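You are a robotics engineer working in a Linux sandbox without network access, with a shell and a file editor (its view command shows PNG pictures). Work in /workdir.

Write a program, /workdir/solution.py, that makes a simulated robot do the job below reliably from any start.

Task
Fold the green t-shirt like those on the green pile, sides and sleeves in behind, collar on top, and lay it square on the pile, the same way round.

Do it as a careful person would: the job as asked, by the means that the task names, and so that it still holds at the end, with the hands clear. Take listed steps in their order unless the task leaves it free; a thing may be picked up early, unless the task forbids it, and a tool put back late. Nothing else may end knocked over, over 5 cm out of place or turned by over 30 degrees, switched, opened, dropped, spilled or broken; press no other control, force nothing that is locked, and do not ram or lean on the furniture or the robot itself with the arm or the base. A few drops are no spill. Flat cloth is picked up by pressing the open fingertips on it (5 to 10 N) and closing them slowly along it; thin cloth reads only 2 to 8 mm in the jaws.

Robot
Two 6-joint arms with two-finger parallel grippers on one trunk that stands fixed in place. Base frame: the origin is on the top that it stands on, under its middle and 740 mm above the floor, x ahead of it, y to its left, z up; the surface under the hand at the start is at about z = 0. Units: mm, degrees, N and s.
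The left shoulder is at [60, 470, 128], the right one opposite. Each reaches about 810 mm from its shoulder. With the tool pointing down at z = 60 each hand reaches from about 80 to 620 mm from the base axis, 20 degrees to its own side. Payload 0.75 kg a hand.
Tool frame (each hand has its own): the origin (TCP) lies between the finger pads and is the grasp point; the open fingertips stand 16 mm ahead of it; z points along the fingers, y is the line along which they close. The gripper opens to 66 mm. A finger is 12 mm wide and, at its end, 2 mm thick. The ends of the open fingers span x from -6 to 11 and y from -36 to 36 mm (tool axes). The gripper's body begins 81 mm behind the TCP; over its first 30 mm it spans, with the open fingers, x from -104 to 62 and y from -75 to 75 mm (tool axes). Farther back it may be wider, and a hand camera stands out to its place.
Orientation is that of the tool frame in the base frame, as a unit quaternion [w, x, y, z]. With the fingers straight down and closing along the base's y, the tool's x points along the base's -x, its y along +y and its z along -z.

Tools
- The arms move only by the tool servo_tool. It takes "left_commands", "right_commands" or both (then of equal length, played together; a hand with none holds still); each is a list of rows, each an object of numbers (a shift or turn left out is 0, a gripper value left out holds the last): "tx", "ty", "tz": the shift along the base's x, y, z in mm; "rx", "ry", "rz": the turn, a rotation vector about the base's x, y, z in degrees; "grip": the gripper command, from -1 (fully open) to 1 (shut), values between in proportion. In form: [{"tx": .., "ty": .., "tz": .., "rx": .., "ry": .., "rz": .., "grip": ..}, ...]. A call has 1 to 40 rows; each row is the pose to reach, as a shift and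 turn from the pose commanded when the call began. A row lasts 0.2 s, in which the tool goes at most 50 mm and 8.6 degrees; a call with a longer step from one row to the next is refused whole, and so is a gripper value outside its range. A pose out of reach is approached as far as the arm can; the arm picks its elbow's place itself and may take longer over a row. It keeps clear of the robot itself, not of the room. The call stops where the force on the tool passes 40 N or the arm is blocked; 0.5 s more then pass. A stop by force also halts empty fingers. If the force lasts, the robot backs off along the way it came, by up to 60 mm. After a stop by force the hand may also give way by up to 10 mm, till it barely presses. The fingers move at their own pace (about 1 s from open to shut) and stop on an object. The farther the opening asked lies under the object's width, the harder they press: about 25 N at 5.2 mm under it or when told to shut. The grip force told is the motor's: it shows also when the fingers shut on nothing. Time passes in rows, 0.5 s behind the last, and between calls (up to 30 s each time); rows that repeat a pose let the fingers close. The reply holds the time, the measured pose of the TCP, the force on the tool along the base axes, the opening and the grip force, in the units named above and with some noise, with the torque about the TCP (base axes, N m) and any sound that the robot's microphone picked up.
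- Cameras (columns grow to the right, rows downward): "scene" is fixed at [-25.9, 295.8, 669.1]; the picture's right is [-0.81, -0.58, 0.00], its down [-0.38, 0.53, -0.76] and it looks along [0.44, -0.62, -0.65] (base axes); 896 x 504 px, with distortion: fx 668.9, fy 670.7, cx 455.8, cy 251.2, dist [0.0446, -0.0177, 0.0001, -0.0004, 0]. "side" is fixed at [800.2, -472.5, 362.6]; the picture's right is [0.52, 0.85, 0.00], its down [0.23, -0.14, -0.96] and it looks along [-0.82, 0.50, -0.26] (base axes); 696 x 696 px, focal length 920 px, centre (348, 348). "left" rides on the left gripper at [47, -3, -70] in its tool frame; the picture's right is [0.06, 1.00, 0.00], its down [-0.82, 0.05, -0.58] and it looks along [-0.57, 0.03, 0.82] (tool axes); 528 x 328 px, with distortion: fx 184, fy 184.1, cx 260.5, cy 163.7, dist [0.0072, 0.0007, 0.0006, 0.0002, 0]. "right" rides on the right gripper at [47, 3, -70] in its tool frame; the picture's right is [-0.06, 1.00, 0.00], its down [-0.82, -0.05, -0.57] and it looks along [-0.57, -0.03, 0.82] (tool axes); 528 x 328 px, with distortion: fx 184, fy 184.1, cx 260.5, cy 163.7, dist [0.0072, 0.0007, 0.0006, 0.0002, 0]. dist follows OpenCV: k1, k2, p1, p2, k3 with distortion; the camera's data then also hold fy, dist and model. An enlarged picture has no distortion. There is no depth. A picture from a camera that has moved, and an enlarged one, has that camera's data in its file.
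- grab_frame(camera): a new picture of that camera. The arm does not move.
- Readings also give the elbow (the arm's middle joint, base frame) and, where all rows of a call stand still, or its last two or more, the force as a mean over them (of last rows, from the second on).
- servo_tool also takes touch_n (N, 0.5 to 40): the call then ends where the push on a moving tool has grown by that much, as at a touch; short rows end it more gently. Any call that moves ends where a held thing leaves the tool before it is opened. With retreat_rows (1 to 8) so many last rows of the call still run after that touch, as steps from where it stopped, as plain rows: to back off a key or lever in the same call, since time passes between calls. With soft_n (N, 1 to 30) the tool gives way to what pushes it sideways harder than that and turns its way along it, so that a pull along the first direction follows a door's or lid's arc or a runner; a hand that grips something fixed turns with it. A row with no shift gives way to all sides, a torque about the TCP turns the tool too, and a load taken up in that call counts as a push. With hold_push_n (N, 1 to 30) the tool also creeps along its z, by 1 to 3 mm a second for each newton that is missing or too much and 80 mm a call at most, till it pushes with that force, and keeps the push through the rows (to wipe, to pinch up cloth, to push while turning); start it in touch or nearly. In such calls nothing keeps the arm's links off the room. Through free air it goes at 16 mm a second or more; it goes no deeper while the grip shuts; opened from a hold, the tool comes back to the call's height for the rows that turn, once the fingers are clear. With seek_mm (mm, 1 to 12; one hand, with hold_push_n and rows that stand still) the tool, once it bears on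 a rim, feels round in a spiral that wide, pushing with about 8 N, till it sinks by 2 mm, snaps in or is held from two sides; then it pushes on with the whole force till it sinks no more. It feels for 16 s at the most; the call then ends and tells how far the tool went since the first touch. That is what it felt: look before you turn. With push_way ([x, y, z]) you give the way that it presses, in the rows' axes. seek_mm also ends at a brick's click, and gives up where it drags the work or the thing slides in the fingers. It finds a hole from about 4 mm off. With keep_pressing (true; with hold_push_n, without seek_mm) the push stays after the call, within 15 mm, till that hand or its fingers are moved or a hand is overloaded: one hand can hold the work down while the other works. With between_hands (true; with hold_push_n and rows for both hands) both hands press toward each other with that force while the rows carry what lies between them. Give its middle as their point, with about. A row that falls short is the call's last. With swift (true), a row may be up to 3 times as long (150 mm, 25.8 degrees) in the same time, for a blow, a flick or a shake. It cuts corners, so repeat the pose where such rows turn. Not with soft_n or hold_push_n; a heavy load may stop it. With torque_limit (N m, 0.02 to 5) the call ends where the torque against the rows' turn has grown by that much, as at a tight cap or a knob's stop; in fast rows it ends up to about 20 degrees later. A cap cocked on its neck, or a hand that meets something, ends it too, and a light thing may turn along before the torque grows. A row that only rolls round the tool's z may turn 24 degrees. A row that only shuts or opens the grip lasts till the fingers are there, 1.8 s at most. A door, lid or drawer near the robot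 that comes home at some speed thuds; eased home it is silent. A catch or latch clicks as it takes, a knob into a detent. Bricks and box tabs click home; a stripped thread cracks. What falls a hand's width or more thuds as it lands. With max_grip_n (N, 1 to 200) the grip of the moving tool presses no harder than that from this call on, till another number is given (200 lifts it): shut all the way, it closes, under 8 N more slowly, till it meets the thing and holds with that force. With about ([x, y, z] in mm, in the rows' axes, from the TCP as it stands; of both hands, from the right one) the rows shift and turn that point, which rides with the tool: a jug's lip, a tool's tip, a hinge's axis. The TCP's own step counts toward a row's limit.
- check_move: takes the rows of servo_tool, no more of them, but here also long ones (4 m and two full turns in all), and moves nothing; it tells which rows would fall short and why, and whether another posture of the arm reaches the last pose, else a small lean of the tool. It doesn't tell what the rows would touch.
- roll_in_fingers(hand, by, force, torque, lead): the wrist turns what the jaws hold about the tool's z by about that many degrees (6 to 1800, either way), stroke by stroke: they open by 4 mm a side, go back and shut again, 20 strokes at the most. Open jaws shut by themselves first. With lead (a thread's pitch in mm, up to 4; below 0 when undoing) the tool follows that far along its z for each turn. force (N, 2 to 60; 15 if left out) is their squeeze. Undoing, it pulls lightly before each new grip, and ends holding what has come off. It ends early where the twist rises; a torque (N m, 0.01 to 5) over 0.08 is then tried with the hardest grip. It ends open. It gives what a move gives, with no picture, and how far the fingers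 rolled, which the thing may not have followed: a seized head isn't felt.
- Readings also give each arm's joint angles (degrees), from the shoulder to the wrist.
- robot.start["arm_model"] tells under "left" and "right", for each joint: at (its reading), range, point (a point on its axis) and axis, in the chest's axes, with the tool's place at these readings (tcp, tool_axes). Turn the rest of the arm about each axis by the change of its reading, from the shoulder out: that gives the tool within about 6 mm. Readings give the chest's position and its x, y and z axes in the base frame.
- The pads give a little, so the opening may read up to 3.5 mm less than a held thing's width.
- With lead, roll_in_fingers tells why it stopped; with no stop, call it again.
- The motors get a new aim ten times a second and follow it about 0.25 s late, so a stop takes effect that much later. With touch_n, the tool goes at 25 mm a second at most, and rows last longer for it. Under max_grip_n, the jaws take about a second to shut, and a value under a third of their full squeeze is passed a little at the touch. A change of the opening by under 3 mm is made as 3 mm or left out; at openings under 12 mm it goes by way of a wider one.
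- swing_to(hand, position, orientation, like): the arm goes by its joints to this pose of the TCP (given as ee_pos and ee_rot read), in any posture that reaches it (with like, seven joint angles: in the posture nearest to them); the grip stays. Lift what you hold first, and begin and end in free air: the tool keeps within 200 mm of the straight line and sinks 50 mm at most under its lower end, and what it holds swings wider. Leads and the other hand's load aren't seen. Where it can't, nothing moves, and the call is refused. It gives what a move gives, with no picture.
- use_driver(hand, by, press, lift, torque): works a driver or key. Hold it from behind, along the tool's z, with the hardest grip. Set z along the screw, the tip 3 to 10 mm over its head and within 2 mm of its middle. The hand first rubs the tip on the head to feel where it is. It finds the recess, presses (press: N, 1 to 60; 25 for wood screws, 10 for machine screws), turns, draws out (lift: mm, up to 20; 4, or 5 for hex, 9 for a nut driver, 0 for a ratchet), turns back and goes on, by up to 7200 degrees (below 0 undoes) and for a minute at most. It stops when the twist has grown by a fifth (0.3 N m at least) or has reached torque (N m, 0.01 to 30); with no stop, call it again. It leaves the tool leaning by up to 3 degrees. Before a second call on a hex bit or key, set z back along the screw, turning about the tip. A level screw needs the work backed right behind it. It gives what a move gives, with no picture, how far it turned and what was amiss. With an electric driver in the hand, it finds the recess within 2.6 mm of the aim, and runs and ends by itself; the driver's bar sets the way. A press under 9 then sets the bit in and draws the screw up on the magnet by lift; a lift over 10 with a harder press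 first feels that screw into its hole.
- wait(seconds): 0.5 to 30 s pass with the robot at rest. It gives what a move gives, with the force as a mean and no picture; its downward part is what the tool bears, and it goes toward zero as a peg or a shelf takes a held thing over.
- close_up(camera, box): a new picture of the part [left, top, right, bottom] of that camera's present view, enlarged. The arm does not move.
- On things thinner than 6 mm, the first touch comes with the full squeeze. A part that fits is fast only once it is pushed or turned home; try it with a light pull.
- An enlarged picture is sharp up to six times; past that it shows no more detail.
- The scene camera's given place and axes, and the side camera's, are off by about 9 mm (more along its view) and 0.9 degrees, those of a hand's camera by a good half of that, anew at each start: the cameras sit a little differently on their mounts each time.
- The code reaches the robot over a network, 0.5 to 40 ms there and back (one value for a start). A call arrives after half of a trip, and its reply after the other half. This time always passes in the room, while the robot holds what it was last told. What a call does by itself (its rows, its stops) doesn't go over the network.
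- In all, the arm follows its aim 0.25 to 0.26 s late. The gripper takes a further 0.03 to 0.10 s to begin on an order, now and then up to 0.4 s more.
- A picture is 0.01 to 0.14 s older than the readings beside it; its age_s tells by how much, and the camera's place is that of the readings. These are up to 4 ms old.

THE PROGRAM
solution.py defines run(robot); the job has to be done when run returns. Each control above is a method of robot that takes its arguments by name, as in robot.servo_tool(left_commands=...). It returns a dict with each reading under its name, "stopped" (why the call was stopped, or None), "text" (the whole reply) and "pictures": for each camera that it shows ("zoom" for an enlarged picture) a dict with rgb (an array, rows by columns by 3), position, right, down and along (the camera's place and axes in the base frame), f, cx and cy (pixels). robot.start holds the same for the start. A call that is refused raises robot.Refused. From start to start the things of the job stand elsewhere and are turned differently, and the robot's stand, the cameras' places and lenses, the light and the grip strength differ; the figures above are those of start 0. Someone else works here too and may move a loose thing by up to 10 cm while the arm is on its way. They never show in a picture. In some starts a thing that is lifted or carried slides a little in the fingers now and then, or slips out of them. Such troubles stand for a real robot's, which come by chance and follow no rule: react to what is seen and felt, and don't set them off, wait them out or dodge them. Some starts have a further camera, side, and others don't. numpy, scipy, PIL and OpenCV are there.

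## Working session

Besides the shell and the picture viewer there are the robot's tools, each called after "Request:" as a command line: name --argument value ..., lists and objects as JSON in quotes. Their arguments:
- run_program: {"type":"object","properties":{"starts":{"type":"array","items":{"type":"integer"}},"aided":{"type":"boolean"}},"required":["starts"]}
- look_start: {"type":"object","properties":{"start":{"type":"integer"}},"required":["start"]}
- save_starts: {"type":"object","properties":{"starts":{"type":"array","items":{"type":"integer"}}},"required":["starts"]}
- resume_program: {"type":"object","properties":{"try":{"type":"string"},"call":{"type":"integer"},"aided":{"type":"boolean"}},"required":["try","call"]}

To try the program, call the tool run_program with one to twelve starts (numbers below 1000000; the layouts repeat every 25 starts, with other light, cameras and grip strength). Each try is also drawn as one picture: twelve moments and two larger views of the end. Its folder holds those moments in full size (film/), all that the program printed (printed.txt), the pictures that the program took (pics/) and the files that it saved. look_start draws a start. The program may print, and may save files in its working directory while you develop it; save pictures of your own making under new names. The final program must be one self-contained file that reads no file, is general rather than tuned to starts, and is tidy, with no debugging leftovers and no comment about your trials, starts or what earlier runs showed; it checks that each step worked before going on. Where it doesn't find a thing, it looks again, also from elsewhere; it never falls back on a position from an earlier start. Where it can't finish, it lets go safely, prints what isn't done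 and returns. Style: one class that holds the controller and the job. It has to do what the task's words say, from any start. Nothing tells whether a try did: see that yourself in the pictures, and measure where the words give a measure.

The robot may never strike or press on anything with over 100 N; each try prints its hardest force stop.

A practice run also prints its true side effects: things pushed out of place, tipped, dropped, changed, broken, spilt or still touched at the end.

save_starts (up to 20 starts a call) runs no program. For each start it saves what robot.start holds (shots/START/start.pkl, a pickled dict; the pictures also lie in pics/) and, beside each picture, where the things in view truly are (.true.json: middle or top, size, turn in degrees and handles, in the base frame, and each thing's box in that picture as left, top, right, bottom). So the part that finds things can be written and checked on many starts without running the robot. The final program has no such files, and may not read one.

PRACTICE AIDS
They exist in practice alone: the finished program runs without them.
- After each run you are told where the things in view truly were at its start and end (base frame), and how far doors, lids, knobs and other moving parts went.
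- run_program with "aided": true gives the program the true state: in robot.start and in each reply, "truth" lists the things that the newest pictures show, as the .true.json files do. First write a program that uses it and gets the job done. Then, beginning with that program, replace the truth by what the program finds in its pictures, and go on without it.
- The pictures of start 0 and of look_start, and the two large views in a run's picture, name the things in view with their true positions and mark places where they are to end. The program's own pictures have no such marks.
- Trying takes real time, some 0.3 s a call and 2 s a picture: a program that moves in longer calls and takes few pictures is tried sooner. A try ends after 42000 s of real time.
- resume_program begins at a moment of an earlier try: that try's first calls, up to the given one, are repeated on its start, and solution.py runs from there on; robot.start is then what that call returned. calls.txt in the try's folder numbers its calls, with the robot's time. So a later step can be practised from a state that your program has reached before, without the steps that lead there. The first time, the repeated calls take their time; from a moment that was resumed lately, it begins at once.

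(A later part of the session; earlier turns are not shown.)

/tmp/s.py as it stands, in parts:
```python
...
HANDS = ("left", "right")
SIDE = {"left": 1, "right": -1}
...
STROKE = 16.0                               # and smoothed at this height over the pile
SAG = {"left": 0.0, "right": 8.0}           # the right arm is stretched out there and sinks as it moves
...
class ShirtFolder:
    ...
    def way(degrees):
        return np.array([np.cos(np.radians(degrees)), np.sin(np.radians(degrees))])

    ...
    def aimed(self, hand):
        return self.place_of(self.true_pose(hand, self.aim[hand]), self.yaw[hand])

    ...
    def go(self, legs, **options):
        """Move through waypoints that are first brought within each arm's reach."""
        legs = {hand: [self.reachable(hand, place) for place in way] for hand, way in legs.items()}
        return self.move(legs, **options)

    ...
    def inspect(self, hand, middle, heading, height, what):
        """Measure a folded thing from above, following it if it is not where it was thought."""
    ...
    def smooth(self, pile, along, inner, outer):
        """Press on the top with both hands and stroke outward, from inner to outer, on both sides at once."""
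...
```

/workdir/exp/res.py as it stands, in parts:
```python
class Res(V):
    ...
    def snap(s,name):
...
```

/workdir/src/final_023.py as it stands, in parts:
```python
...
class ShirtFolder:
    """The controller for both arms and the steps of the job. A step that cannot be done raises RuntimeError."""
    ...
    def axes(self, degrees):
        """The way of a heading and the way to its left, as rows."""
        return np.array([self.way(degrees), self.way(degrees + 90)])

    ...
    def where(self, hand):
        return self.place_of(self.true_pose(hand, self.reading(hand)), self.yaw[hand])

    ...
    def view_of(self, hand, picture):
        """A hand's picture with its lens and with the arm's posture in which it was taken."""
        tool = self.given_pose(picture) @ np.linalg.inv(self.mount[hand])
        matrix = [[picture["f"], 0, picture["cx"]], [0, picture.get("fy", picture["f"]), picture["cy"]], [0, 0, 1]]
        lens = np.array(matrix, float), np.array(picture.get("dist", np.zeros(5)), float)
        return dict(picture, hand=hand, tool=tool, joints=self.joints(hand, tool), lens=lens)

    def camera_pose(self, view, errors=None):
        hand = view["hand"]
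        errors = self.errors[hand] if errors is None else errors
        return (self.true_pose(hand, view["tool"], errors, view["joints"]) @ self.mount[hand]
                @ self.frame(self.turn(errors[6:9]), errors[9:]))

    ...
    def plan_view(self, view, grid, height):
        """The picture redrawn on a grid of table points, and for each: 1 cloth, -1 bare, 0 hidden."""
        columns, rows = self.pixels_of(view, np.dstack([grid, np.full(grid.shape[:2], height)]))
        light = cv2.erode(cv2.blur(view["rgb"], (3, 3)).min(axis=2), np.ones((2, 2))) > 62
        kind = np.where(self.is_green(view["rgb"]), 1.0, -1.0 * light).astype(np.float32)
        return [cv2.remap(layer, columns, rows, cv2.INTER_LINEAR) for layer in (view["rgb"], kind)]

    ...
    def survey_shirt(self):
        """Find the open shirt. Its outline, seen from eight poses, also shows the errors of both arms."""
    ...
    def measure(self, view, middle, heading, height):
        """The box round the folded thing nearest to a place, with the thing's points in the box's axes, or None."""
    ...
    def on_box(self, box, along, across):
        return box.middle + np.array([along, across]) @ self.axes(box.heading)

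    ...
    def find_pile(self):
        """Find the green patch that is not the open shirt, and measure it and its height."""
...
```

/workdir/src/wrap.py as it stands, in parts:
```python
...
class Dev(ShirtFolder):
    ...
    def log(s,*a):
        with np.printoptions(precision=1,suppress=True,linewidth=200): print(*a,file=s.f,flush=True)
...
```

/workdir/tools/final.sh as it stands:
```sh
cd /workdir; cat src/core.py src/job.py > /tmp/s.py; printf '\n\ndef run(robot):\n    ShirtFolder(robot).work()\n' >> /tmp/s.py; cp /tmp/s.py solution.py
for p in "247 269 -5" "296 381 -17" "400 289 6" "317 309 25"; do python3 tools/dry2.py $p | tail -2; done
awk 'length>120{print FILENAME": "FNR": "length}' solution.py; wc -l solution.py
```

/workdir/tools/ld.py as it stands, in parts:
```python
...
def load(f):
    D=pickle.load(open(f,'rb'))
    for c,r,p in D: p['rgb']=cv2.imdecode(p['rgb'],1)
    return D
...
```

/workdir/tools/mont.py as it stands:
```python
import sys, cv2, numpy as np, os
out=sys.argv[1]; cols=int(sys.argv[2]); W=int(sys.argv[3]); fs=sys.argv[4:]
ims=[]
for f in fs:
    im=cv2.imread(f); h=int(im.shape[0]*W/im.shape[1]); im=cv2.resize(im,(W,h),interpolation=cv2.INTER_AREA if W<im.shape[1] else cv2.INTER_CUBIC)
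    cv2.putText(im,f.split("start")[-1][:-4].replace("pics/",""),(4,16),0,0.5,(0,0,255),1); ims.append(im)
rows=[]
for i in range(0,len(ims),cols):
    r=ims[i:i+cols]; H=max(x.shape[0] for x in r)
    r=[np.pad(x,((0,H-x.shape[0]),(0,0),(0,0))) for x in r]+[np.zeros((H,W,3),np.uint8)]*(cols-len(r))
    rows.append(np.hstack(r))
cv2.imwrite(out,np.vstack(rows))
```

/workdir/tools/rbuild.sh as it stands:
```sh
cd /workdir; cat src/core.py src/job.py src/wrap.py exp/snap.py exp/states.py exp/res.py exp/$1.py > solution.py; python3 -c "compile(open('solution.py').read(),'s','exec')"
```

Request:
resume_program --try "026_start215" --call 125 --aided true

```text
start 215: the program ran to its end; ended at 220 s after 39 calls; force stops 0; side effects: sports pile was pushed out of place; picture: runs/028_start215/film.png
truly, at the start (base frame, mm): green t-shirt middle [279.0, -100.0, 2.0], its own corners (two of the hem, then the upper outer ends) [[510.0, 67.0, 2.0], [510.0, -266.0, 2.0], [164.0, -352.0, 3.0], [164.0, 152.0, 3.0]], the middle of its top edge [76.0, -100.0, 2.0], 100% lying open; folded green t-shirt middle [287.0, 329.0, 31.0], turned 74.0 degrees; folded green t-shirt middle [292.0, 337.0, 10.0], turned 72.0 degrees
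truly, at the end (base frame, mm): green t-shirt middle [270.0, 155.0, 53.0], its own corners (two of the hem, then the upper outer ends) [[174.0, 133.0, 47.0], [165.0, 188.0, 48.0], [245.0, 105.0, 52.0], [269.0, 210.0, 55.0]], the middle of its top edge [167.0, 153.0, 61.0], 26% lying open; folded green t-shirt middle [270.0, 147.0, 31.0], turned 98.0 degrees; folded green t-shirt middle [268.0, 148.0, 10.0], turned 96.0 degrees
```

```bash
cd /workdir; bash tools/final.sh | tail -1; d=runs/028_start215; ls $d; cut -c1-260 $d/log.txt; python3 tools/mont.py view/m.jpg 4 420 $d/v*.jpg
```

```text
892 solution.py
calls.txt
film
film.png
log.txt
pics
printed.txt
solution.py
v01_laid_scene.jpg
v02_laid_side.jpg
v03_laid_left.jpg
v04_laid_right.jpg
v05_on_scene.jpg
v06_on_side.jpg
v07_sm1_scene.jpg
v08_sm1_side.jpg
v09_sm2_scene.jpg
v10_sm2_side.jpg
v11_sm_top.jpg
v12_sm_side.jpg
  SNAP laid | corners -72,90,108 -86,-71,96 87,-92,48 96,94,49 | own -88,-16,79 -93,37,79 -26,-42,51 6,59,55 | mid 5,6,61 | neck -74,3,100 | top 111.0 | hands -53,67,78 -59,-56,74
t=197.8 n=7 l want [ 203.5  260.9  147.9 -153.5   -1.1  -25.6] err [-2.7  6.9 -9.7 -0.8 -1.1  1.6] F [-0.1, 0.9, -2.8] w 35.8 0.1 j [  22   64 -126] 
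t=197.8 n=7 r want [233.8  19.7 143.7 170.1  -5.8  32.7] err [  0.6  -8.6 -16.3   0.2  -0.5  -2.6] F [-0.2, -0.2, -3.3] w 35.8 0.1 j [  25   50 -122] 
  SNAP on | corners -98,98,59 -103,-66,53 80,-95,48 95,91,48 | own -99,-4,47 -97,43,46 -31,-38,52 6,60,55 | mid 0,8,56 | neck -89,10,74 | top 82.0 | hands -55,134,138 -60,-125,127
t=200.6 n=10 l want [199.  233.3 149.  -81.5  -0.4 -25.1] err [ 1.5 -0.4 -0.4  0.   0.4  1.4] F [-1.2, 2.8, -1.2] w 23.8 0.1 j [ 18  60 -43] 
t=200.6 n=10 r want [228.6  35.5 157.   98.5  -5.2  34.6] err [ 7.  -1.2  7.9 -0.8  2.4 -2. ] F [-1.6, -3.9, -1.8] w 23.8 0.1 j [ 21  51 -43] 
t=201.5 n=2 l want [206.7 181.9  99.  -81.5   5.2 -34.6] err [ 2.4 -1.4  5.3  0.   0.6 -0.2] F [-0.5, -0.1, 1.0] w 23.8 0.1 j [ 30  33 -53] 
t=201.5 n=2 r want [220.9  87.   99.   98.5  -5.2  34.6] err [-0.8 -1.8  1.3 -0.2  0.1 -0.4] F [-1.6, -6.1, 0.5] w 23.8 0.1 j [ 25  43 -46] 
t=203.0 n=4 l want [206.7 181.9  59.  -81.5   5.2 -34.6] err [ 1.1 -1.3  1.6  0.4  0.3 -0.3] F [1.4, 0.5, 3.0] w 23.8 0.0 j [ 43  25 -67] 
t=203.0 n=4 r want [220.9  87.   59.   98.5  -5.2  34.6] err [0.1 4.5 5.8 0.1 0.2 1.3] F [0.4, 0.4, 3.0] w 23.8 0.0 j [ 30  36 -51] 
t=203.7 n=1 l want [206.7 181.9  59.  -81.5   5.2 -34.6] err [-0.9 -1.2  0.7 -0.3 -0.1 -0.1] F [0.6, -0.3, 3.2] w 23.8 0.3 j [ 44  25 -68] 
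t=203.7 n=1 r want [220.9  87.   59.   98.5  -5.2  34.6] err [-1.8  1.5  1.7  0.5 -0.1  0.7] F [0.3, 1.8, 2.4] w 23.8 0.0 j [ 30  36 -52] 
t=205.0 n=4 l want [202.9 207.6  59.  -81.5   5.2 -34.6] err [-2.6 -1.8 -2.6 -0.5 -0.8 -0. ] F [1.8, -3.5, 1.3] w 23.8 0.0 j [ 46  28 -73] 
t=205.0 n=4 r want [224.8  61.2  67.   98.5  -5.2  34.6] err [ -1.3  -2.  -15.1  -0.2  -0.4  -1.7] F [1.4, 6.1, -0.9] w 23.8 0.1 j [ 30  37 -54] 
t=206.2 n=3 l want [202.  213.6 144.  -81.5   2.3 -29.4] err [-3.8  2.7 -9.1 -0.  -0.6  0.8] F [0.0, -0.2, -2.6] w 23.8 0.1 j [ 22  51 -46] 
t=206.2 n=3 r want [225.6  55.3 152.   98.5  -5.2  34.6] err [-0.5 -1.2 -6.2  0.2 -0.6 -0.8] F [0.7, -0.2, -3.3] w 23.8 0.0 j [ 25  49 -46] 
  SNAP sm1 | corners -93,114,38 -115,-50,52 76,-94,52 97,92,49 | own -102,4,47 -103,59,47 -36,-34,52 5,66,55 | mid -3,12,53 | neck -106,25,61 | top 74.0 | hands -65,83,135 -63,-81,146
t=207.8 n=4 l want [341.5 254.6 149.  -81.5   5.2 -34.6] err [-0.9  1.5  4.2  0.6  0.4 -0.3] F [-3.1, 1.1, -0.6] w 23.8 0.1 j [ 36  59 -80] 
t=207.8 n=4 r want [371.   56.8 157.   98.5  -5.2  34.6] err [ 0.9 -1.  11.8 -0.8  0.7  1.2] F [-5.4, -6.4, -1.7] w 23.8 0.0 j [ 28  65 -54] 
t=208.7 n=2 l want [348.1 210.1  99.  -81.5   5.2 -34.6] err [ 3.2  0.2  4.1  0.3  0.6 -0.4] F [1.2, -0.1, 2.3] w 23.8 0.1 j [ 40  46 -82] 
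t=208.7 n=2 r want [364.4 101.3  99.   98.5  -5.2  34.6] err [-0.7 -0.1  0.4  0.4 -0.5 -0. ] F [-4.8, -7.6, -1.4] w 23.8 0.0 j [ 28  62 -54] 
t=210.1 n=4 l want [348.1 210.1  59.  -81.5   5.2 -34.6] err [ 2.9  0.   0.7 -0.1 -0.1 -0.1] F [1.2, 0.1, 2.5] w 23.8 0.0 j [ 46  41 -91] 
t=210.1 n=4 r want [364.4 101.3  59.   98.5  -5.2  34.6] err [ 2.4  1.8  5.  -0.1  0.6  0.6] F [0.1, 1.6, 1.3] w 23.8 0.0 j [ 29  55 -57] 
t=210.8 n=1 l want [348.1 210.1  59.  -81.5   5.2 -34.6] err [ 1.4 -0.3 -1.   0.3  0.1  0. ] F [2.3, -1.2, 1.5] w 23.8 0.0 j [ 47  40 -91] 
t=210.8 n=1 r want [364.4 101.3  59.   98.5  -5.2  34.6] err [1.5 0.7 0.5 0.1 0.3 0.3] F [0.3, 0.2, 2.3] w 23.8 0.1 j [ 29  55 -57] 
t=211.9 n=3 l want [347.2 216.  144.  -81.5   5.2 -34.6] err [ -7.2  -2.  -11.4  -0.8  -1.6   0.4] F [-0.4, 0.2, -2.2] w 23.8 0.0 j [ 36  54 -76] 
t=211.9 n=3 r want [365.3  95.4 152.   98.5  -5.2  34.6] err [ -3.8   1.1 -23.4  -0.   -1.6  -1.7] F [0.0, 0.1, -2.1] w 23.8 0.0 j [ 26  70 -50] 
  SNAP sm2 | corners -92,114,38 -116,-50,52 77,-94,50 97,91,45 | own -102,4,47 -102,60,48 -36,-34,52 4,67,55 | mid -3,12,53 | neck -106,25,61 | top 74.0 | hands 75,60,133 78,-59,129
t=215.9 n=16 r want [ 300. -420.  280.   20.    0.    0.] err [ 3.3  1.9 20.7  1.6  1.2 -1.3] F [0.3, -1.1, -2.2] w 23.8 0.1 j [ -1 105 -10] 
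t=219.1 n=13 l want [227.7 136.5 292.    8.5  -9.9  -1.5] err [ 6.4  1.5  4.6 -0.5  0.1  2.7] F [-2.6, 4.8, -4.0] w 66.1 0.1 j [  7 116  68] 
BOX sm [266.6 150.6] 3.0 L 219.0 W 190.4 fill 0.751 collar -3.3 top 43.0
  TRUTH sm [[174.0, 133.0, 47.0], [165.0, 188.0, 48.0], [245.0, 105.0, 52.0], [269.0, 210.0, 55.0]] [167.0, 153.0, 61.0] 74.0
  REL sm -89,109 -111,-55 82,-97 101,88 mid [1. 8.] neck [-101.   20.] 61.0 top 74.0 low [-2.  1.]
```

View /workdir/view/m.jpg

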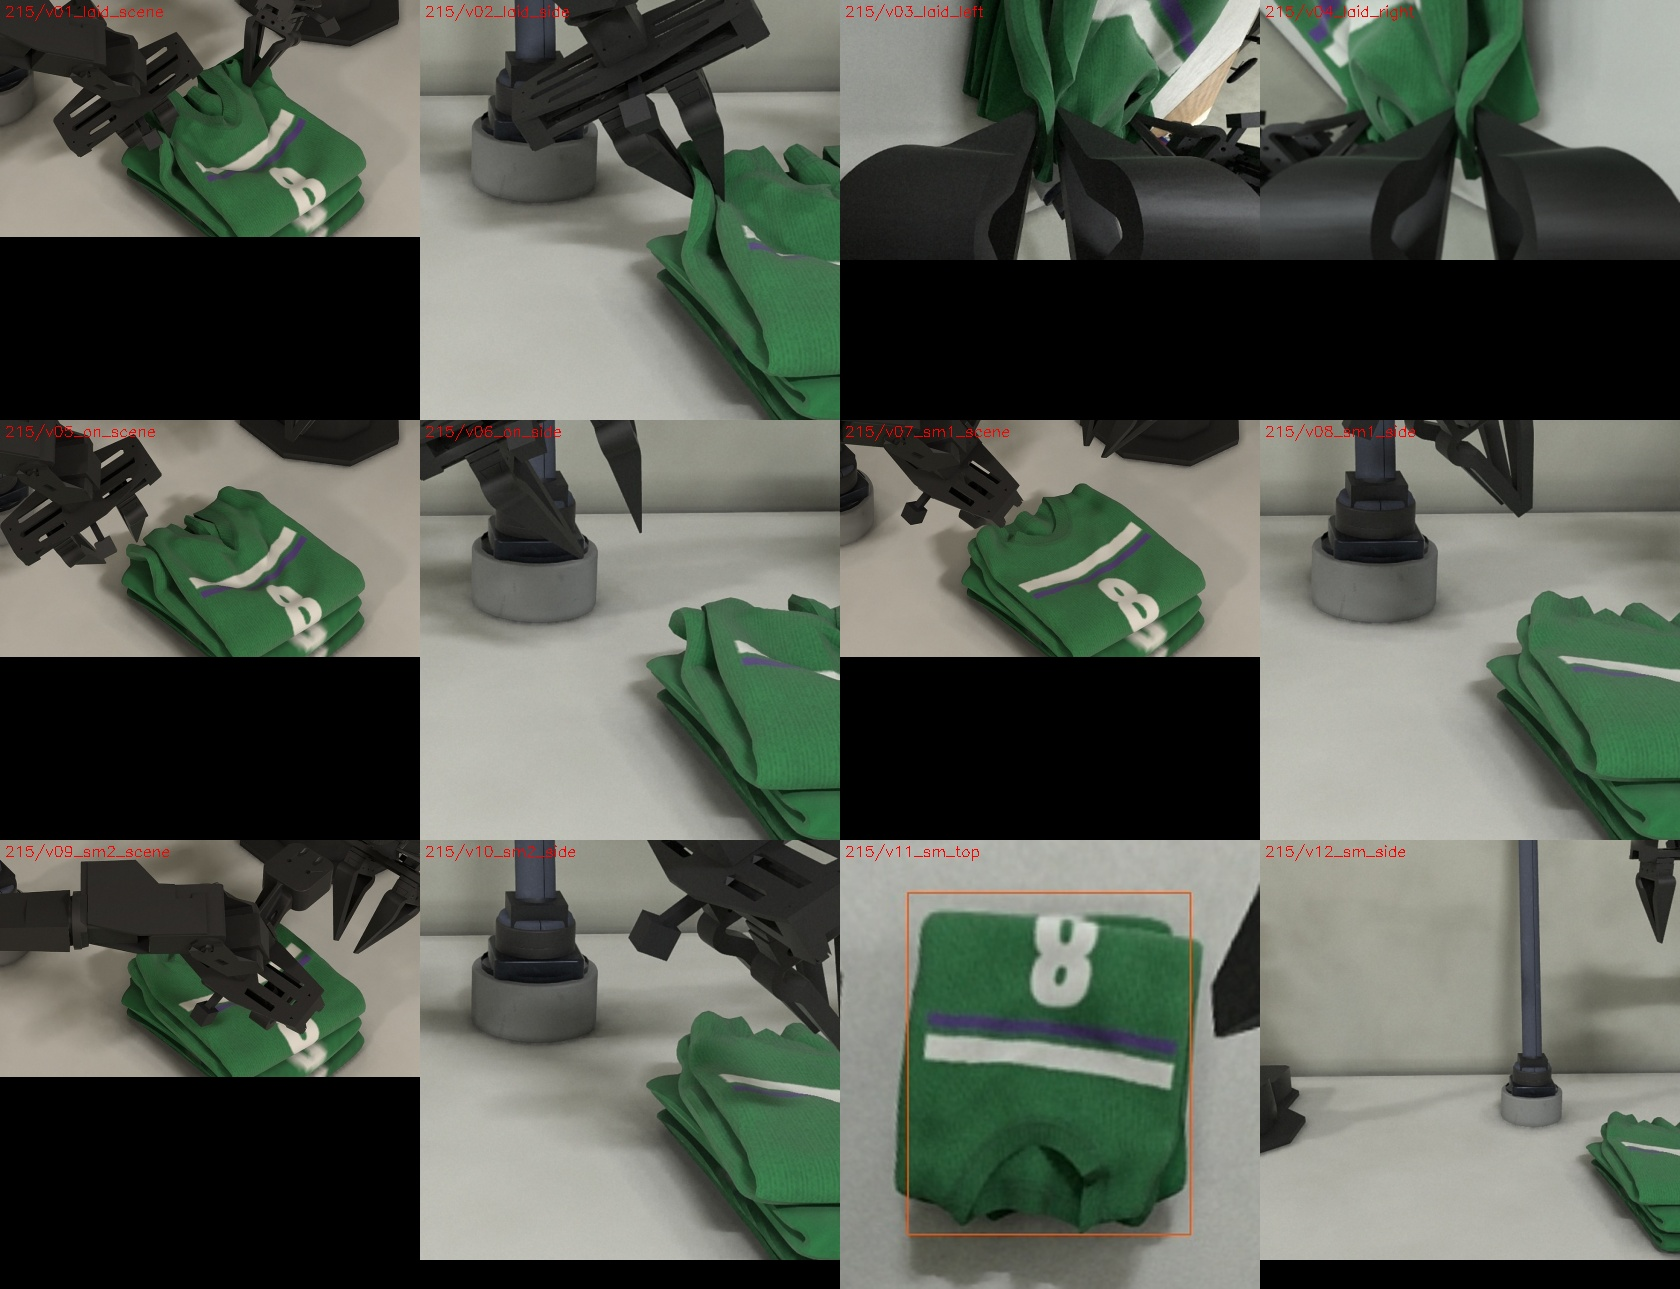

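```bash
cd /workdir && cat > tools/tips_data.py <<'E'
import sys,glob,json,pickle,numpy as np,cv2
from multiprocessing import Pool
exec(open('/workdir/src/final_023.py').read())
class R: pass
def pic(p):
    d=json.load(open(p[:-4]+'.json')); d['rgb']=cv2.imread(p)[...,::-1].copy(); return d
def one(a):
    run_,n=a; d=f'/workdir/runs/{run_}_start{n}'
    r=R(); r.start=pickle.load(open(f'/workdir/shots/{n}/start.pkl','rb'))
    P=[p for p in sorted(glob.glob(d+'/pics/*.png')) if '/000_' not in p]; it=iter(P)
    f=ShirtFolder(r); f.park=lambda *a:None; f.look_from=lambda h,p: f.view_of(h,pic(next(it)))
    f.survey_shirt(); f.find_pile(); rest=list(it)
    last=max(i for i,p in enumerate(rest) if 'right' in p)
    V=lambda L:[v for v in (f.view_of('left',pic(p)) for p in L if 'left' in p) if f.camera_pose(v)[2,3]>250]
    before,after=V(rest[:last])[-1],V(rest[last:])[0]
    return n,dict(mount=f.mount,errors=f.errors,links=f.links,top=f.top,before=before,after=after)
if __name__=='__main__':
    with Pool(4) as p: D=dict(p.map(one,[('023',n) for n in range(201,213)]+[('026',n) for n in range(213,225)]))
    pickle.dump(D,open('/workdir/view/tips.pkl','wb'))
E
time python3 tools/tips_data.py
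cat > tools/tips.py <<'E'
import pickle,numpy as np,cv2,os
exec(open('/workdir/src/final_023.py').read())
D=pickle.load(open('/workdir/view/tips.pkl','rb')); os.makedirs('/workdir/view/t',exist_ok=True)
def tips(f,view,pile,height):
    grid=f.grid(f.on_box(pile,-pile.length/2+20,0),pile.heading,60,90,1.0)
    cloth=f.plan_view(view,grid,height)[1]>0
    edge=np.where(cloth.any(axis=0),cloth.argmax(axis=0),len(cloth)).astype(float)
    edge=cv2.GaussianBlur(edge[None],(0,0),1.5)[0]; y=np.arange(-90,91)
    return np.array([y[s*y>20][edge[s*y>20].argmin()] for s in(-1,1)]),edge
for n,d in D.items():
    f=ShirtFolder.__new__(ShirtFolder); f.mount,f.errors,f.links,f.top,f.pile=d['mount'],d['errors'],d['links'],d['top'],1
    pile=f.measure(d['before'],f.camera_pose(d['before'])[:2,3]+[90,0],0,f.top-10)
    whole=f.measure(d['after'],pile.middle,pile.heading,f.top+14)
    a,_=tips(f,d['before'],pile,f.top-5); b,e=tips(f,d['after'],pile,f.top+14)
    print(n,'top',f.top,'pile tips',a,'gap',np.ptp(a),'| shirt',b,'gap',np.ptp(b),'ratio %.2f'%(np.ptp(b)/np.ptp(a)),'mid',b.mean(),'| turn',whole.heading-pile.heading,'off',((whole.middle-pile.middle)@f.axes(pile.heading).T).round())
    im=f.plan_view(d['after'],f.grid(f.on_box(pile,-70,0),pile.heading+180,70,130,.5),f.top+14)[0].copy()
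    for y in b: cv2.line(im,(int(260-2*y),200),(int(260-2*y),280),(255,0,0),1)
    for y in a: cv2.line(im,(int(260-2*y),250),(int(260-2*y),280),(0,0,255),1)
    cv2.imwrite(f'/workdir/view/t/start{n}.jpg',im[...,::-1])
E
python3 tools/tips.py && python3 tools/mont.py view/m.jpg 4 420 view/t/*.jpg
```

```text
201 top 37.0 pile tips [-52  45] gap 97 | shirt [-45  56] gap 101 ratio 1.04 mid 5.5 | turn -1.5 off [-5.  3.]
202 top 41.0 pile tips [-52  43] gap 95 | shirt [-64  35] gap 99 ratio 1.04 mid -14.5 | turn 3.0 off [ -8. -12.]
203 top 41.0 pile tips [-52  44] gap 96 | shirt [-21  60] gap 81 ratio 0.84 mid 19.5 | turn 0.0 off [-8. 10.]
204 top 43.0 pile tips [-49  46] gap 95 | shirt [-44  52] gap 96 ratio 1.01 mid 4.0 | turn -2.0 off [-3. -0.]
205 top 45.0 pile tips [-51  45] gap 96 | shirt [-43  58] gap 101 ratio 1.05 mid 7.5 | turn 1.0 off [-9.  6.]
206 top 39.0 pile tips [-52  44] gap 96 | shirt [-43  58] gap 101 ratio 1.05 mid 7.5 | turn -1.0 off [-2. 10.]
207 top 41.0 pile tips [-50  44] gap 94 | shirt [-46  54] gap 100 ratio 1.06 mid 4.0 | turn -3.5 off [-7.  2.]
208 top 41.0 pile tips [-50  45] gap 95 | shirt [-40  44] gap 84 ratio 0.88 mid 2.0 | turn 0.0 off [-5.  4.]
209 top 39.0 pile tips [-50  45] gap 95 | shirt [-46  43] gap 89 ratio 0.94 mid -1.5 | turn -3.5 off [-1. -3.]
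210 top 41.0 pile tips [-51  44] gap 95 | shirt [-38  42] gap 80 ratio 0.84 mid 2.0 | turn 0.0 off [1. 5.]
211 top 41.0 pile tips [-53  45] gap 98 | shirt [-53  47] gap 100 ratio 1.02 mid -3.0 | turn 0.0 off [-1.  4.]
212 top 39.0 pile tips [-51  44] gap 95 | shirt [-46  54] gap 100 ratio 1.05 mid 4.0 | turn -4.5 off [-2.  2.]
213 top 39.0 pile tips [-50  46] gap 96 | shirt [-50  51] gap 101 ratio 1.05 mid 0.5 | turn -1.0 off [-2.  3.]
214 top 37.0 pile tips [-51  45] gap 96 | shirt [-52  42] gap 94 ratio 0.98 mid -5.0 | turn 3.0 off [0. 0.]
215 top 43.0 pile tips [-49  45] gap 94 | shirt [-21  60] gap 81 ratio 0.86 mid 19.5 | turn -6.0 off [-6.  7.]
216 top 41.0 pile tips [-51  44] gap 95 | shirt [-48  54] gap 102 ratio 1.07 mid 3.0 | turn -1.0 off [-6.  5.]
217 top 41.0 pile tips [-49  47] gap 96 | shirt [-54  47] gap 101 ratio 1.05 mid -3.5 | turn 4.5 off [-5.  4.]
218 top 43.0 pile tips [-49  46] gap 95 | shirt [-57  44] gap 101 ratio 1.06 mid -6.5 | turn 0.0 off [-10.   1.]
219 top 43.0 pile tips [-49  47] gap 96 | shirt [-56  45] gap 101 ratio 1.05 mid -5.5 | turn -1.0 off [-4.  2.]
220 top 39.0 pile tips [-51  45] gap 96 | shirt [-39  63] gap 102 ratio 1.06 mid 12.0 | turn -1.0 off [-5. 11.]
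221 top 41.0 pile tips [-49  46] gap 95 | shirt [-52  50] gap 102 ratio 1.07 mid -1.0 | turn -1.5 off [-7.  4.]
222 top 39.0 pile tips [-52  44] gap 96 | shirt [-50  43] gap 93 ratio 0.97 mid -3.5 | turn 0.0 off [ 0. -3.]
223 top 39.0 pile tips [-52  44] gap 96 | shirt [-44  56] gap 100 ratio 1.04 mid 6.0 | turn 0.0 off [-6.  9.]
224 top 41.0 pile tips [-50  47] gap 97 | shirt [-43  59] gap 102 ratio 1.05 mid 8.0 | turn -1.0 off [-9.  9.]
real	0m26.005s
user	0m50.462s
sys	0m0.777s
```

View /workdir/view/m.jpg

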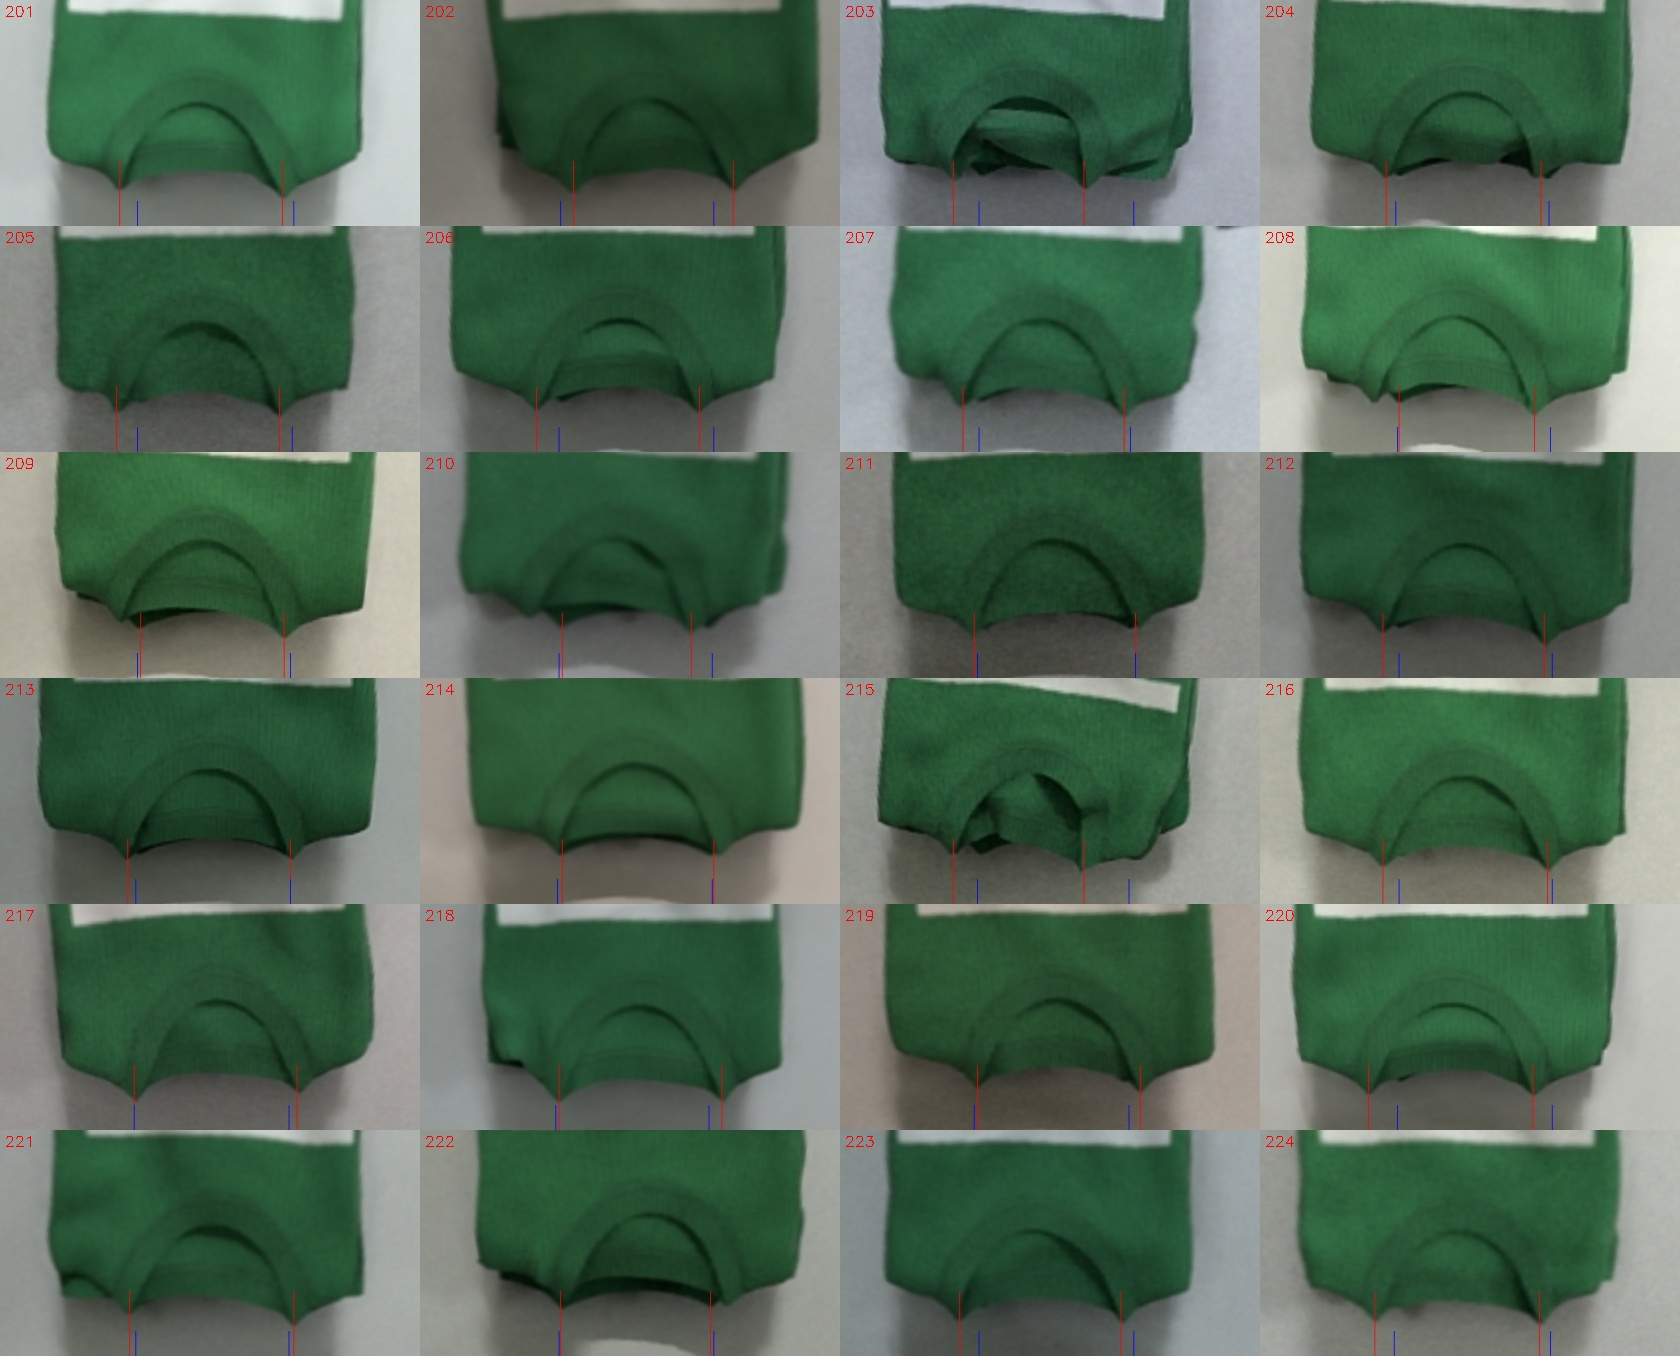

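```bash
cd /workdir && cat >> exp/res.py <<'E'
    def release(s):
        path = (0, 0), (3, 4), (8, 8), (20, 12), (40, 16), (55, 34), (60, 70)
        left = s.way(s.at.heading + 90)
        s.go({hand: [s.aimed(hand) + np.r_[side * out * left, up, 0, 0, 0] for out, up in path]
                 for hand, side in SIDE.items()}, grips=dict.fromkeys(HANDS, [12, 24, 36]), free=False)
    def tips(f,view,pile,height):
        grid=f.grid(f.on_box(pile,-pile.length/2+20,0),pile.heading,60,90,1.0)
        cloth=f.plan_view(view,grid,height)[1]>0
        edge=np.where(cloth.any(axis=0),cloth.argmax(axis=0),len(cloth)).astype(float)
        edge=cv2.GaussianBlur(edge[None],(0,0),1.5)[0]; y=np.arange(-90,91)
        return np.array([y[s*y>10][edge[s*y>10].argmin()] for s in(-1,1)])
    def check(s):
        s.go({"right": [[300, -150, 200, 90, 0, 10]]})
        s.stage='sm'; w=s.inspect("left", s.at.middle, s.at.heading, s.top + 14, "pile")
        t=s.tips(w.view,s.at,s.top+14); s.log('TIPS',t); return t
    def stroke(self, pile, along, strokes, deep=0):
        def both(k, above, moving=False, more=0):
            return {hand: [np.r_[self.on_box(pile, along, SIDE[hand] * ((ends[k] if k is not None else 100)+more)),
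                                 self.top + STROKE - deep + above + moving * SAG[hand],
                                 pile.heading - 90 * SIDE[hand], -SIDE[hand] * 35 * self.way(pile.heading + 90)]]
                    for hand, ends in strokes.items()}
        self.go(both(None, 90, moving=True), grips=dict.fromkeys(strokes, 24))
        self.go(both(0, 40))
        for _ in range(2):
            self.go(both(0, 0), speed=12)
        self.go(both(1, 0, moving=True), speed=8)
        self.go(both(1, 85, moving=True, more=6))
E
cat > exp/e22.py <<'E'
def run(robot):
    s=Res(robot,215); pile=s.at
    s.snap=lambda n:None
    s.release(); s.smooth(pile,-62,48,74); s.smooth(pile,82,55,55)
    del s.snap
    for _ in range(2):
        t=s.check()
        if t.mean()<8: break
        s.stroke(pile,-70,{'right':(-t[0]+8,56+8)},4); s.snap('fix')
    else: s.check()
E
bash tools/rbuild.sh e22
```

```text
(no output)
```

Request:
resume_program --try "026_start215" --call 125 --aided true

```text
start 215: the program ran to its end; ended at 229 s after 33 calls; force stops 0; side effects: sports pile was pushed out of place; picture: runs/029_start215/film.png
truly, at the start (base frame, mm): green t-shirt middle [279.0, -100.0, 2.0], its own corners (two of the hem, then the upper outer ends) [[510.0, 67.0, 2.0], [510.0, -266.0, 2.0], [164.0, -352.0, 3.0], [164.0, 152.0, 3.0]], the middle of its top edge [76.0, -100.0, 2.0], 100% lying open; folded green t-shirt middle [287.0, 329.0, 31.0], turned 74.0 degrees; folded green t-shirt middle [292.0, 337.0, 10.0], turned 72.0 degrees
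truly, at the end (base frame, mm): green t-shirt middle [267.0, 139.0, 53.0], its own corners (two of the hem, then the upper outer ends) [[178.0, 98.0, 57.0], [160.0, 162.0, 45.0], [248.0, 86.0, 54.0], [257.0, 191.0, 55.0]], the middle of its top edge [165.0, 116.0, 54.0], 26% lying open; folded green t-shirt middle [270.0, 147.0, 31.0], turned 99.0 degrees; folded green t-shirt middle [268.0, 148.0, 10.0], turned 96.0 degrees
```

```bash
cd /workdir; d=runs/029_start215; cut -c1-220 $d/log.txt | tail -n 22; python3 tools/mont.py view/m.jpg 4 400 $d/v*.jpg
```

```text
t=210.5 n=1 r want [364.4 101.3  59.   98.5  -5.2  34.6] err [-0.4  0.8 -0.1  0.1  0.   0.1] F [-1.6, -3.0, 1.0] w 23.8 0.0 j [ 29  55 -57] 
t=211.7 n=3 l want [347.2 216.  144.  -81.5   5.2 -34.6] err [-4.4 -2.3 -9.4 -0.3 -1.   0.5] F [-0.2, -0.4, -2.4] w 23.8 0.0 j [ 35  53 -76] 
t=211.7 n=3 r want [365.3  95.4 152.   98.5  -5.2  34.6] err [ -1.7   0.8 -22.6  -0.3  -1.3  -1.6] F [-0.3, -0.2, -3.3] w 23.8 0.0 j [ 26  69 -50] 
t=213.4 n=6 r want [ 300. -150.  200.   90.    0.   10.] err [ 5.4  5.7 21.   1.2  0.9  1.3] F [2.9, 4.2, 1.8] w 23.8 0.0 j [  7  82 -43] 
t=216.5 n=13 l want [227.7 136.5 292.    8.5  -9.9  -1.5] err [ 6.7  0.8  4.6 -0.6  0.4  2.3] F [-2.6, 4.0, -3.2] w 66.1 0.1 j [  7 116  68] 
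BOX sm [268.4 149.5] 3.0 L 217.6 W 189.3 fill 0.752 collar -2.1 top 43.0
  TRUTH sm [[178.0, 128.0, 48.0], [166.0, 184.0, 46.0], [248.0, 103.0, 52.0], [271.0, 208.0, 55.0]] [171.0, 149.0, 61.0] 75.0
  REL sm -89,108 -106,-65 84,-98 101,88 mid [2. 7.] neck [-98.  16.] 61.0 top 75.0 low [-2.  1.]
TIPS [-24  61]
t=219.3 n=5 r want [220.7  34.4 153.   98.5  -5.2  34.6] err [ 1.2 -6.9  5.9 -0.7  0.7 -0.2] F [0.3, -0.5, 1.9] w 23.8 0.0 j [ 25  48 -46] 
t=220.4 n=3 r want [210.6 101.6  95.   98.5  -5.2  34.6] err [-1.9 -2.5 -7.2 -0.4 -0.1 -0.3] F [-1.1, -5.6, -0.6] w 23.8 0.0 j [ 25  42 -44] 
t=221.6 n=3 r want [210.6 101.6  55.   98.5  -5.2  34.6] err [-1.2  4.9  7.3  0.3 -0.2  0.7] F [0.3, 1.1, 2.9] w 23.8 0.1 j [ 28  38 -48] 
t=222.3 n=1 r want [210.6 101.6  55.   98.5  -5.2  34.6] err [-0.8  3.2  1.4 -0.   0.2  0.9] F [0.3, 2.6, 3.8] w 23.8 0.0 j [ 28  36 -48] 
t=223.9 n=5 r want [215.4  70.   63.   98.5  -5.2  34.6] err [-4.6  0.8 -7.7  0.5 -0.6 -0.8] F [1.3, 6.9, 2.9] w 23.8 0.2 j [ 30  36 -52] 
t=225.0 n=3 r want [216.3  64.  148.   98.5  -5.2  34.6] err [  3.   -6.  -14.2  -0.4  -0.3  -1.5] F [-0.4, -0.1, -1.8] w 23.8 0.1 j [ 24  48 -44] 
  SNAP fix | corners -110,94,46 -110,-88,49 82,-97,46 84,89,54 | own -103,-31,57 -111,35,45 -35,-53,54 -11,50,55 | mid -9,-3,53 | neck -113,-11,54 | top 74.0 | hands -41,-1,297 -68,-76,134
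t=227.0 n=6 r want [ 300. -150.  200.   90.    0.   10.] err [ 2.4  3.6  9.8  0.2 -0.2  0.7] F [0.1, 0.7, -1.6] w 23.8 0.0 j [  8  81 -43] 
t=227.9 n=1 l want [227.7 136.5 292.    8.5  -9.9  -1.5] err [ 1.2 -3.  -3.6  0.4 -0.5  0.7] F [3.3, -5.2, 3.1] w 66.1 0.0 j [  9 112  69] 
BOX sm [264.2 135.9] 8.5 L 220.0 W 189.0 fill 0.759 collar -5.9 top 43.0
  TRUTH sm [[178.0, 98.0, 57.0], [160.0, 162.0, 45.0], [248.0, 86.0, 54.0], [257.0, 191.0, 55.0]] [165.0, 116.0, 54.0] 74.0
  REL sm -104,90 -107,-91 86,-102 89,84 mid [-4. -7.] neck [-109.  -14.] 54.0 top 74.0 low [-2.  1.]
TIPS [-64  31]
```

View /workdir/view/m.jpg

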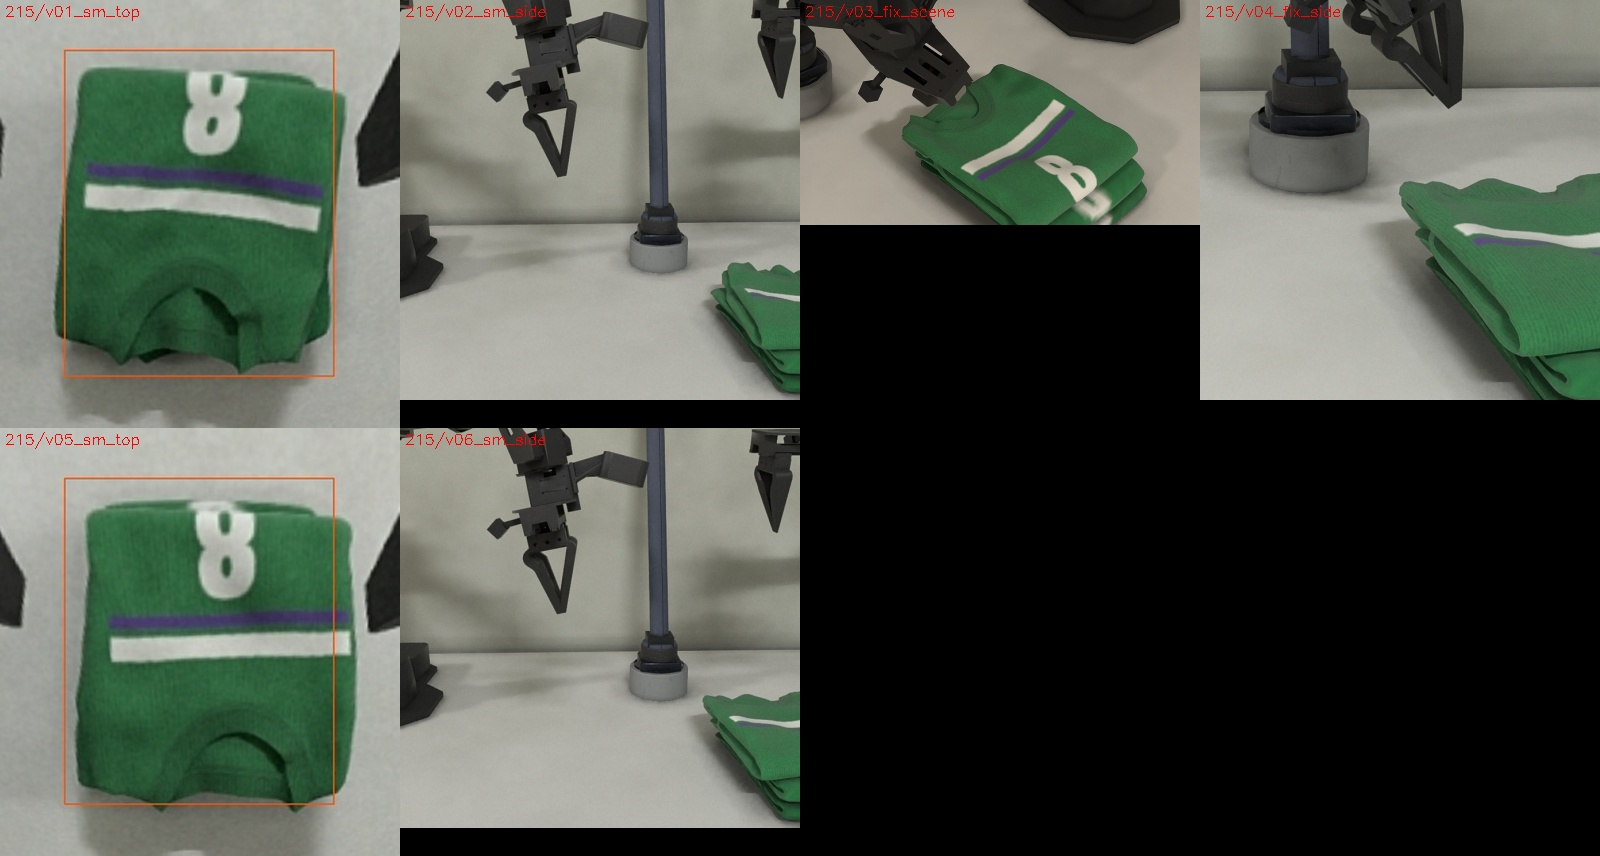

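```bash
cd /workdir && cat > exp/e23.py <<'E'
def run(robot):
    s=Res(robot,215); pile=s.at
    s.snap=lambda n:None
    s.release(); s.smooth(pile,-62,48,74); s.smooth(pile,82,55,55)
    del s.snap
    t=s.check()
    s.stroke(pile,-66,{'right':(-t[0]+14,50+14),'left':(t[1]+4,54+4)},4); s.snap('fix')
    t=s.check()
    s.stroke(pile,-66,{'right':(-t[0]+8,56+8),'left':(t[1]+8,56+8)},4); s.snap('fix')
    s.check()
E
bash tools/rbuild.sh e23
```

```text
(no output)
```

Request:
resume_program --try "026_start215" --call 125 --aided true

```text
start 215: the program ran to its end; ended at 248 s after 49 calls; force stops 0; side effects: sports pile was pushed out of place; picture: runs/030_start215/film.png
truly, at the start (base frame, mm): green t-shirt middle [279.0, -100.0, 2.0], its own corners (two of the hem, then the upper outer ends) [[510.0, 67.0, 2.0], [510.0, -266.0, 2.0], [164.0, -352.0, 3.0], [164.0, 152.0, 3.0]], the middle of its top edge [76.0, -100.0, 2.0], 100% lying open; folded green t-shirt middle [287.0, 329.0, 31.0], turned 74.0 degrees; folded green t-shirt middle [292.0, 337.0, 10.0], turned 72.0 degrees
truly, at the end (base frame, mm): green t-shirt middle [270.0, 150.0, 53.0], its own corners (two of the hem, then the upper outer ends) [[177.0, 115.0, 55.0], [165.0, 180.0, 45.0], [247.0, 101.0, 55.0], [266.0, 204.0, 56.0]], the middle of its top edge [167.0, 135.0, 48.0], 26% lying open; folded green t-shirt middle [270.0, 147.0, 31.0], turned 99.0 degrees; folded green t-shirt middle [268.0, 148.0, 10.0], turned 96.0 degrees
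```

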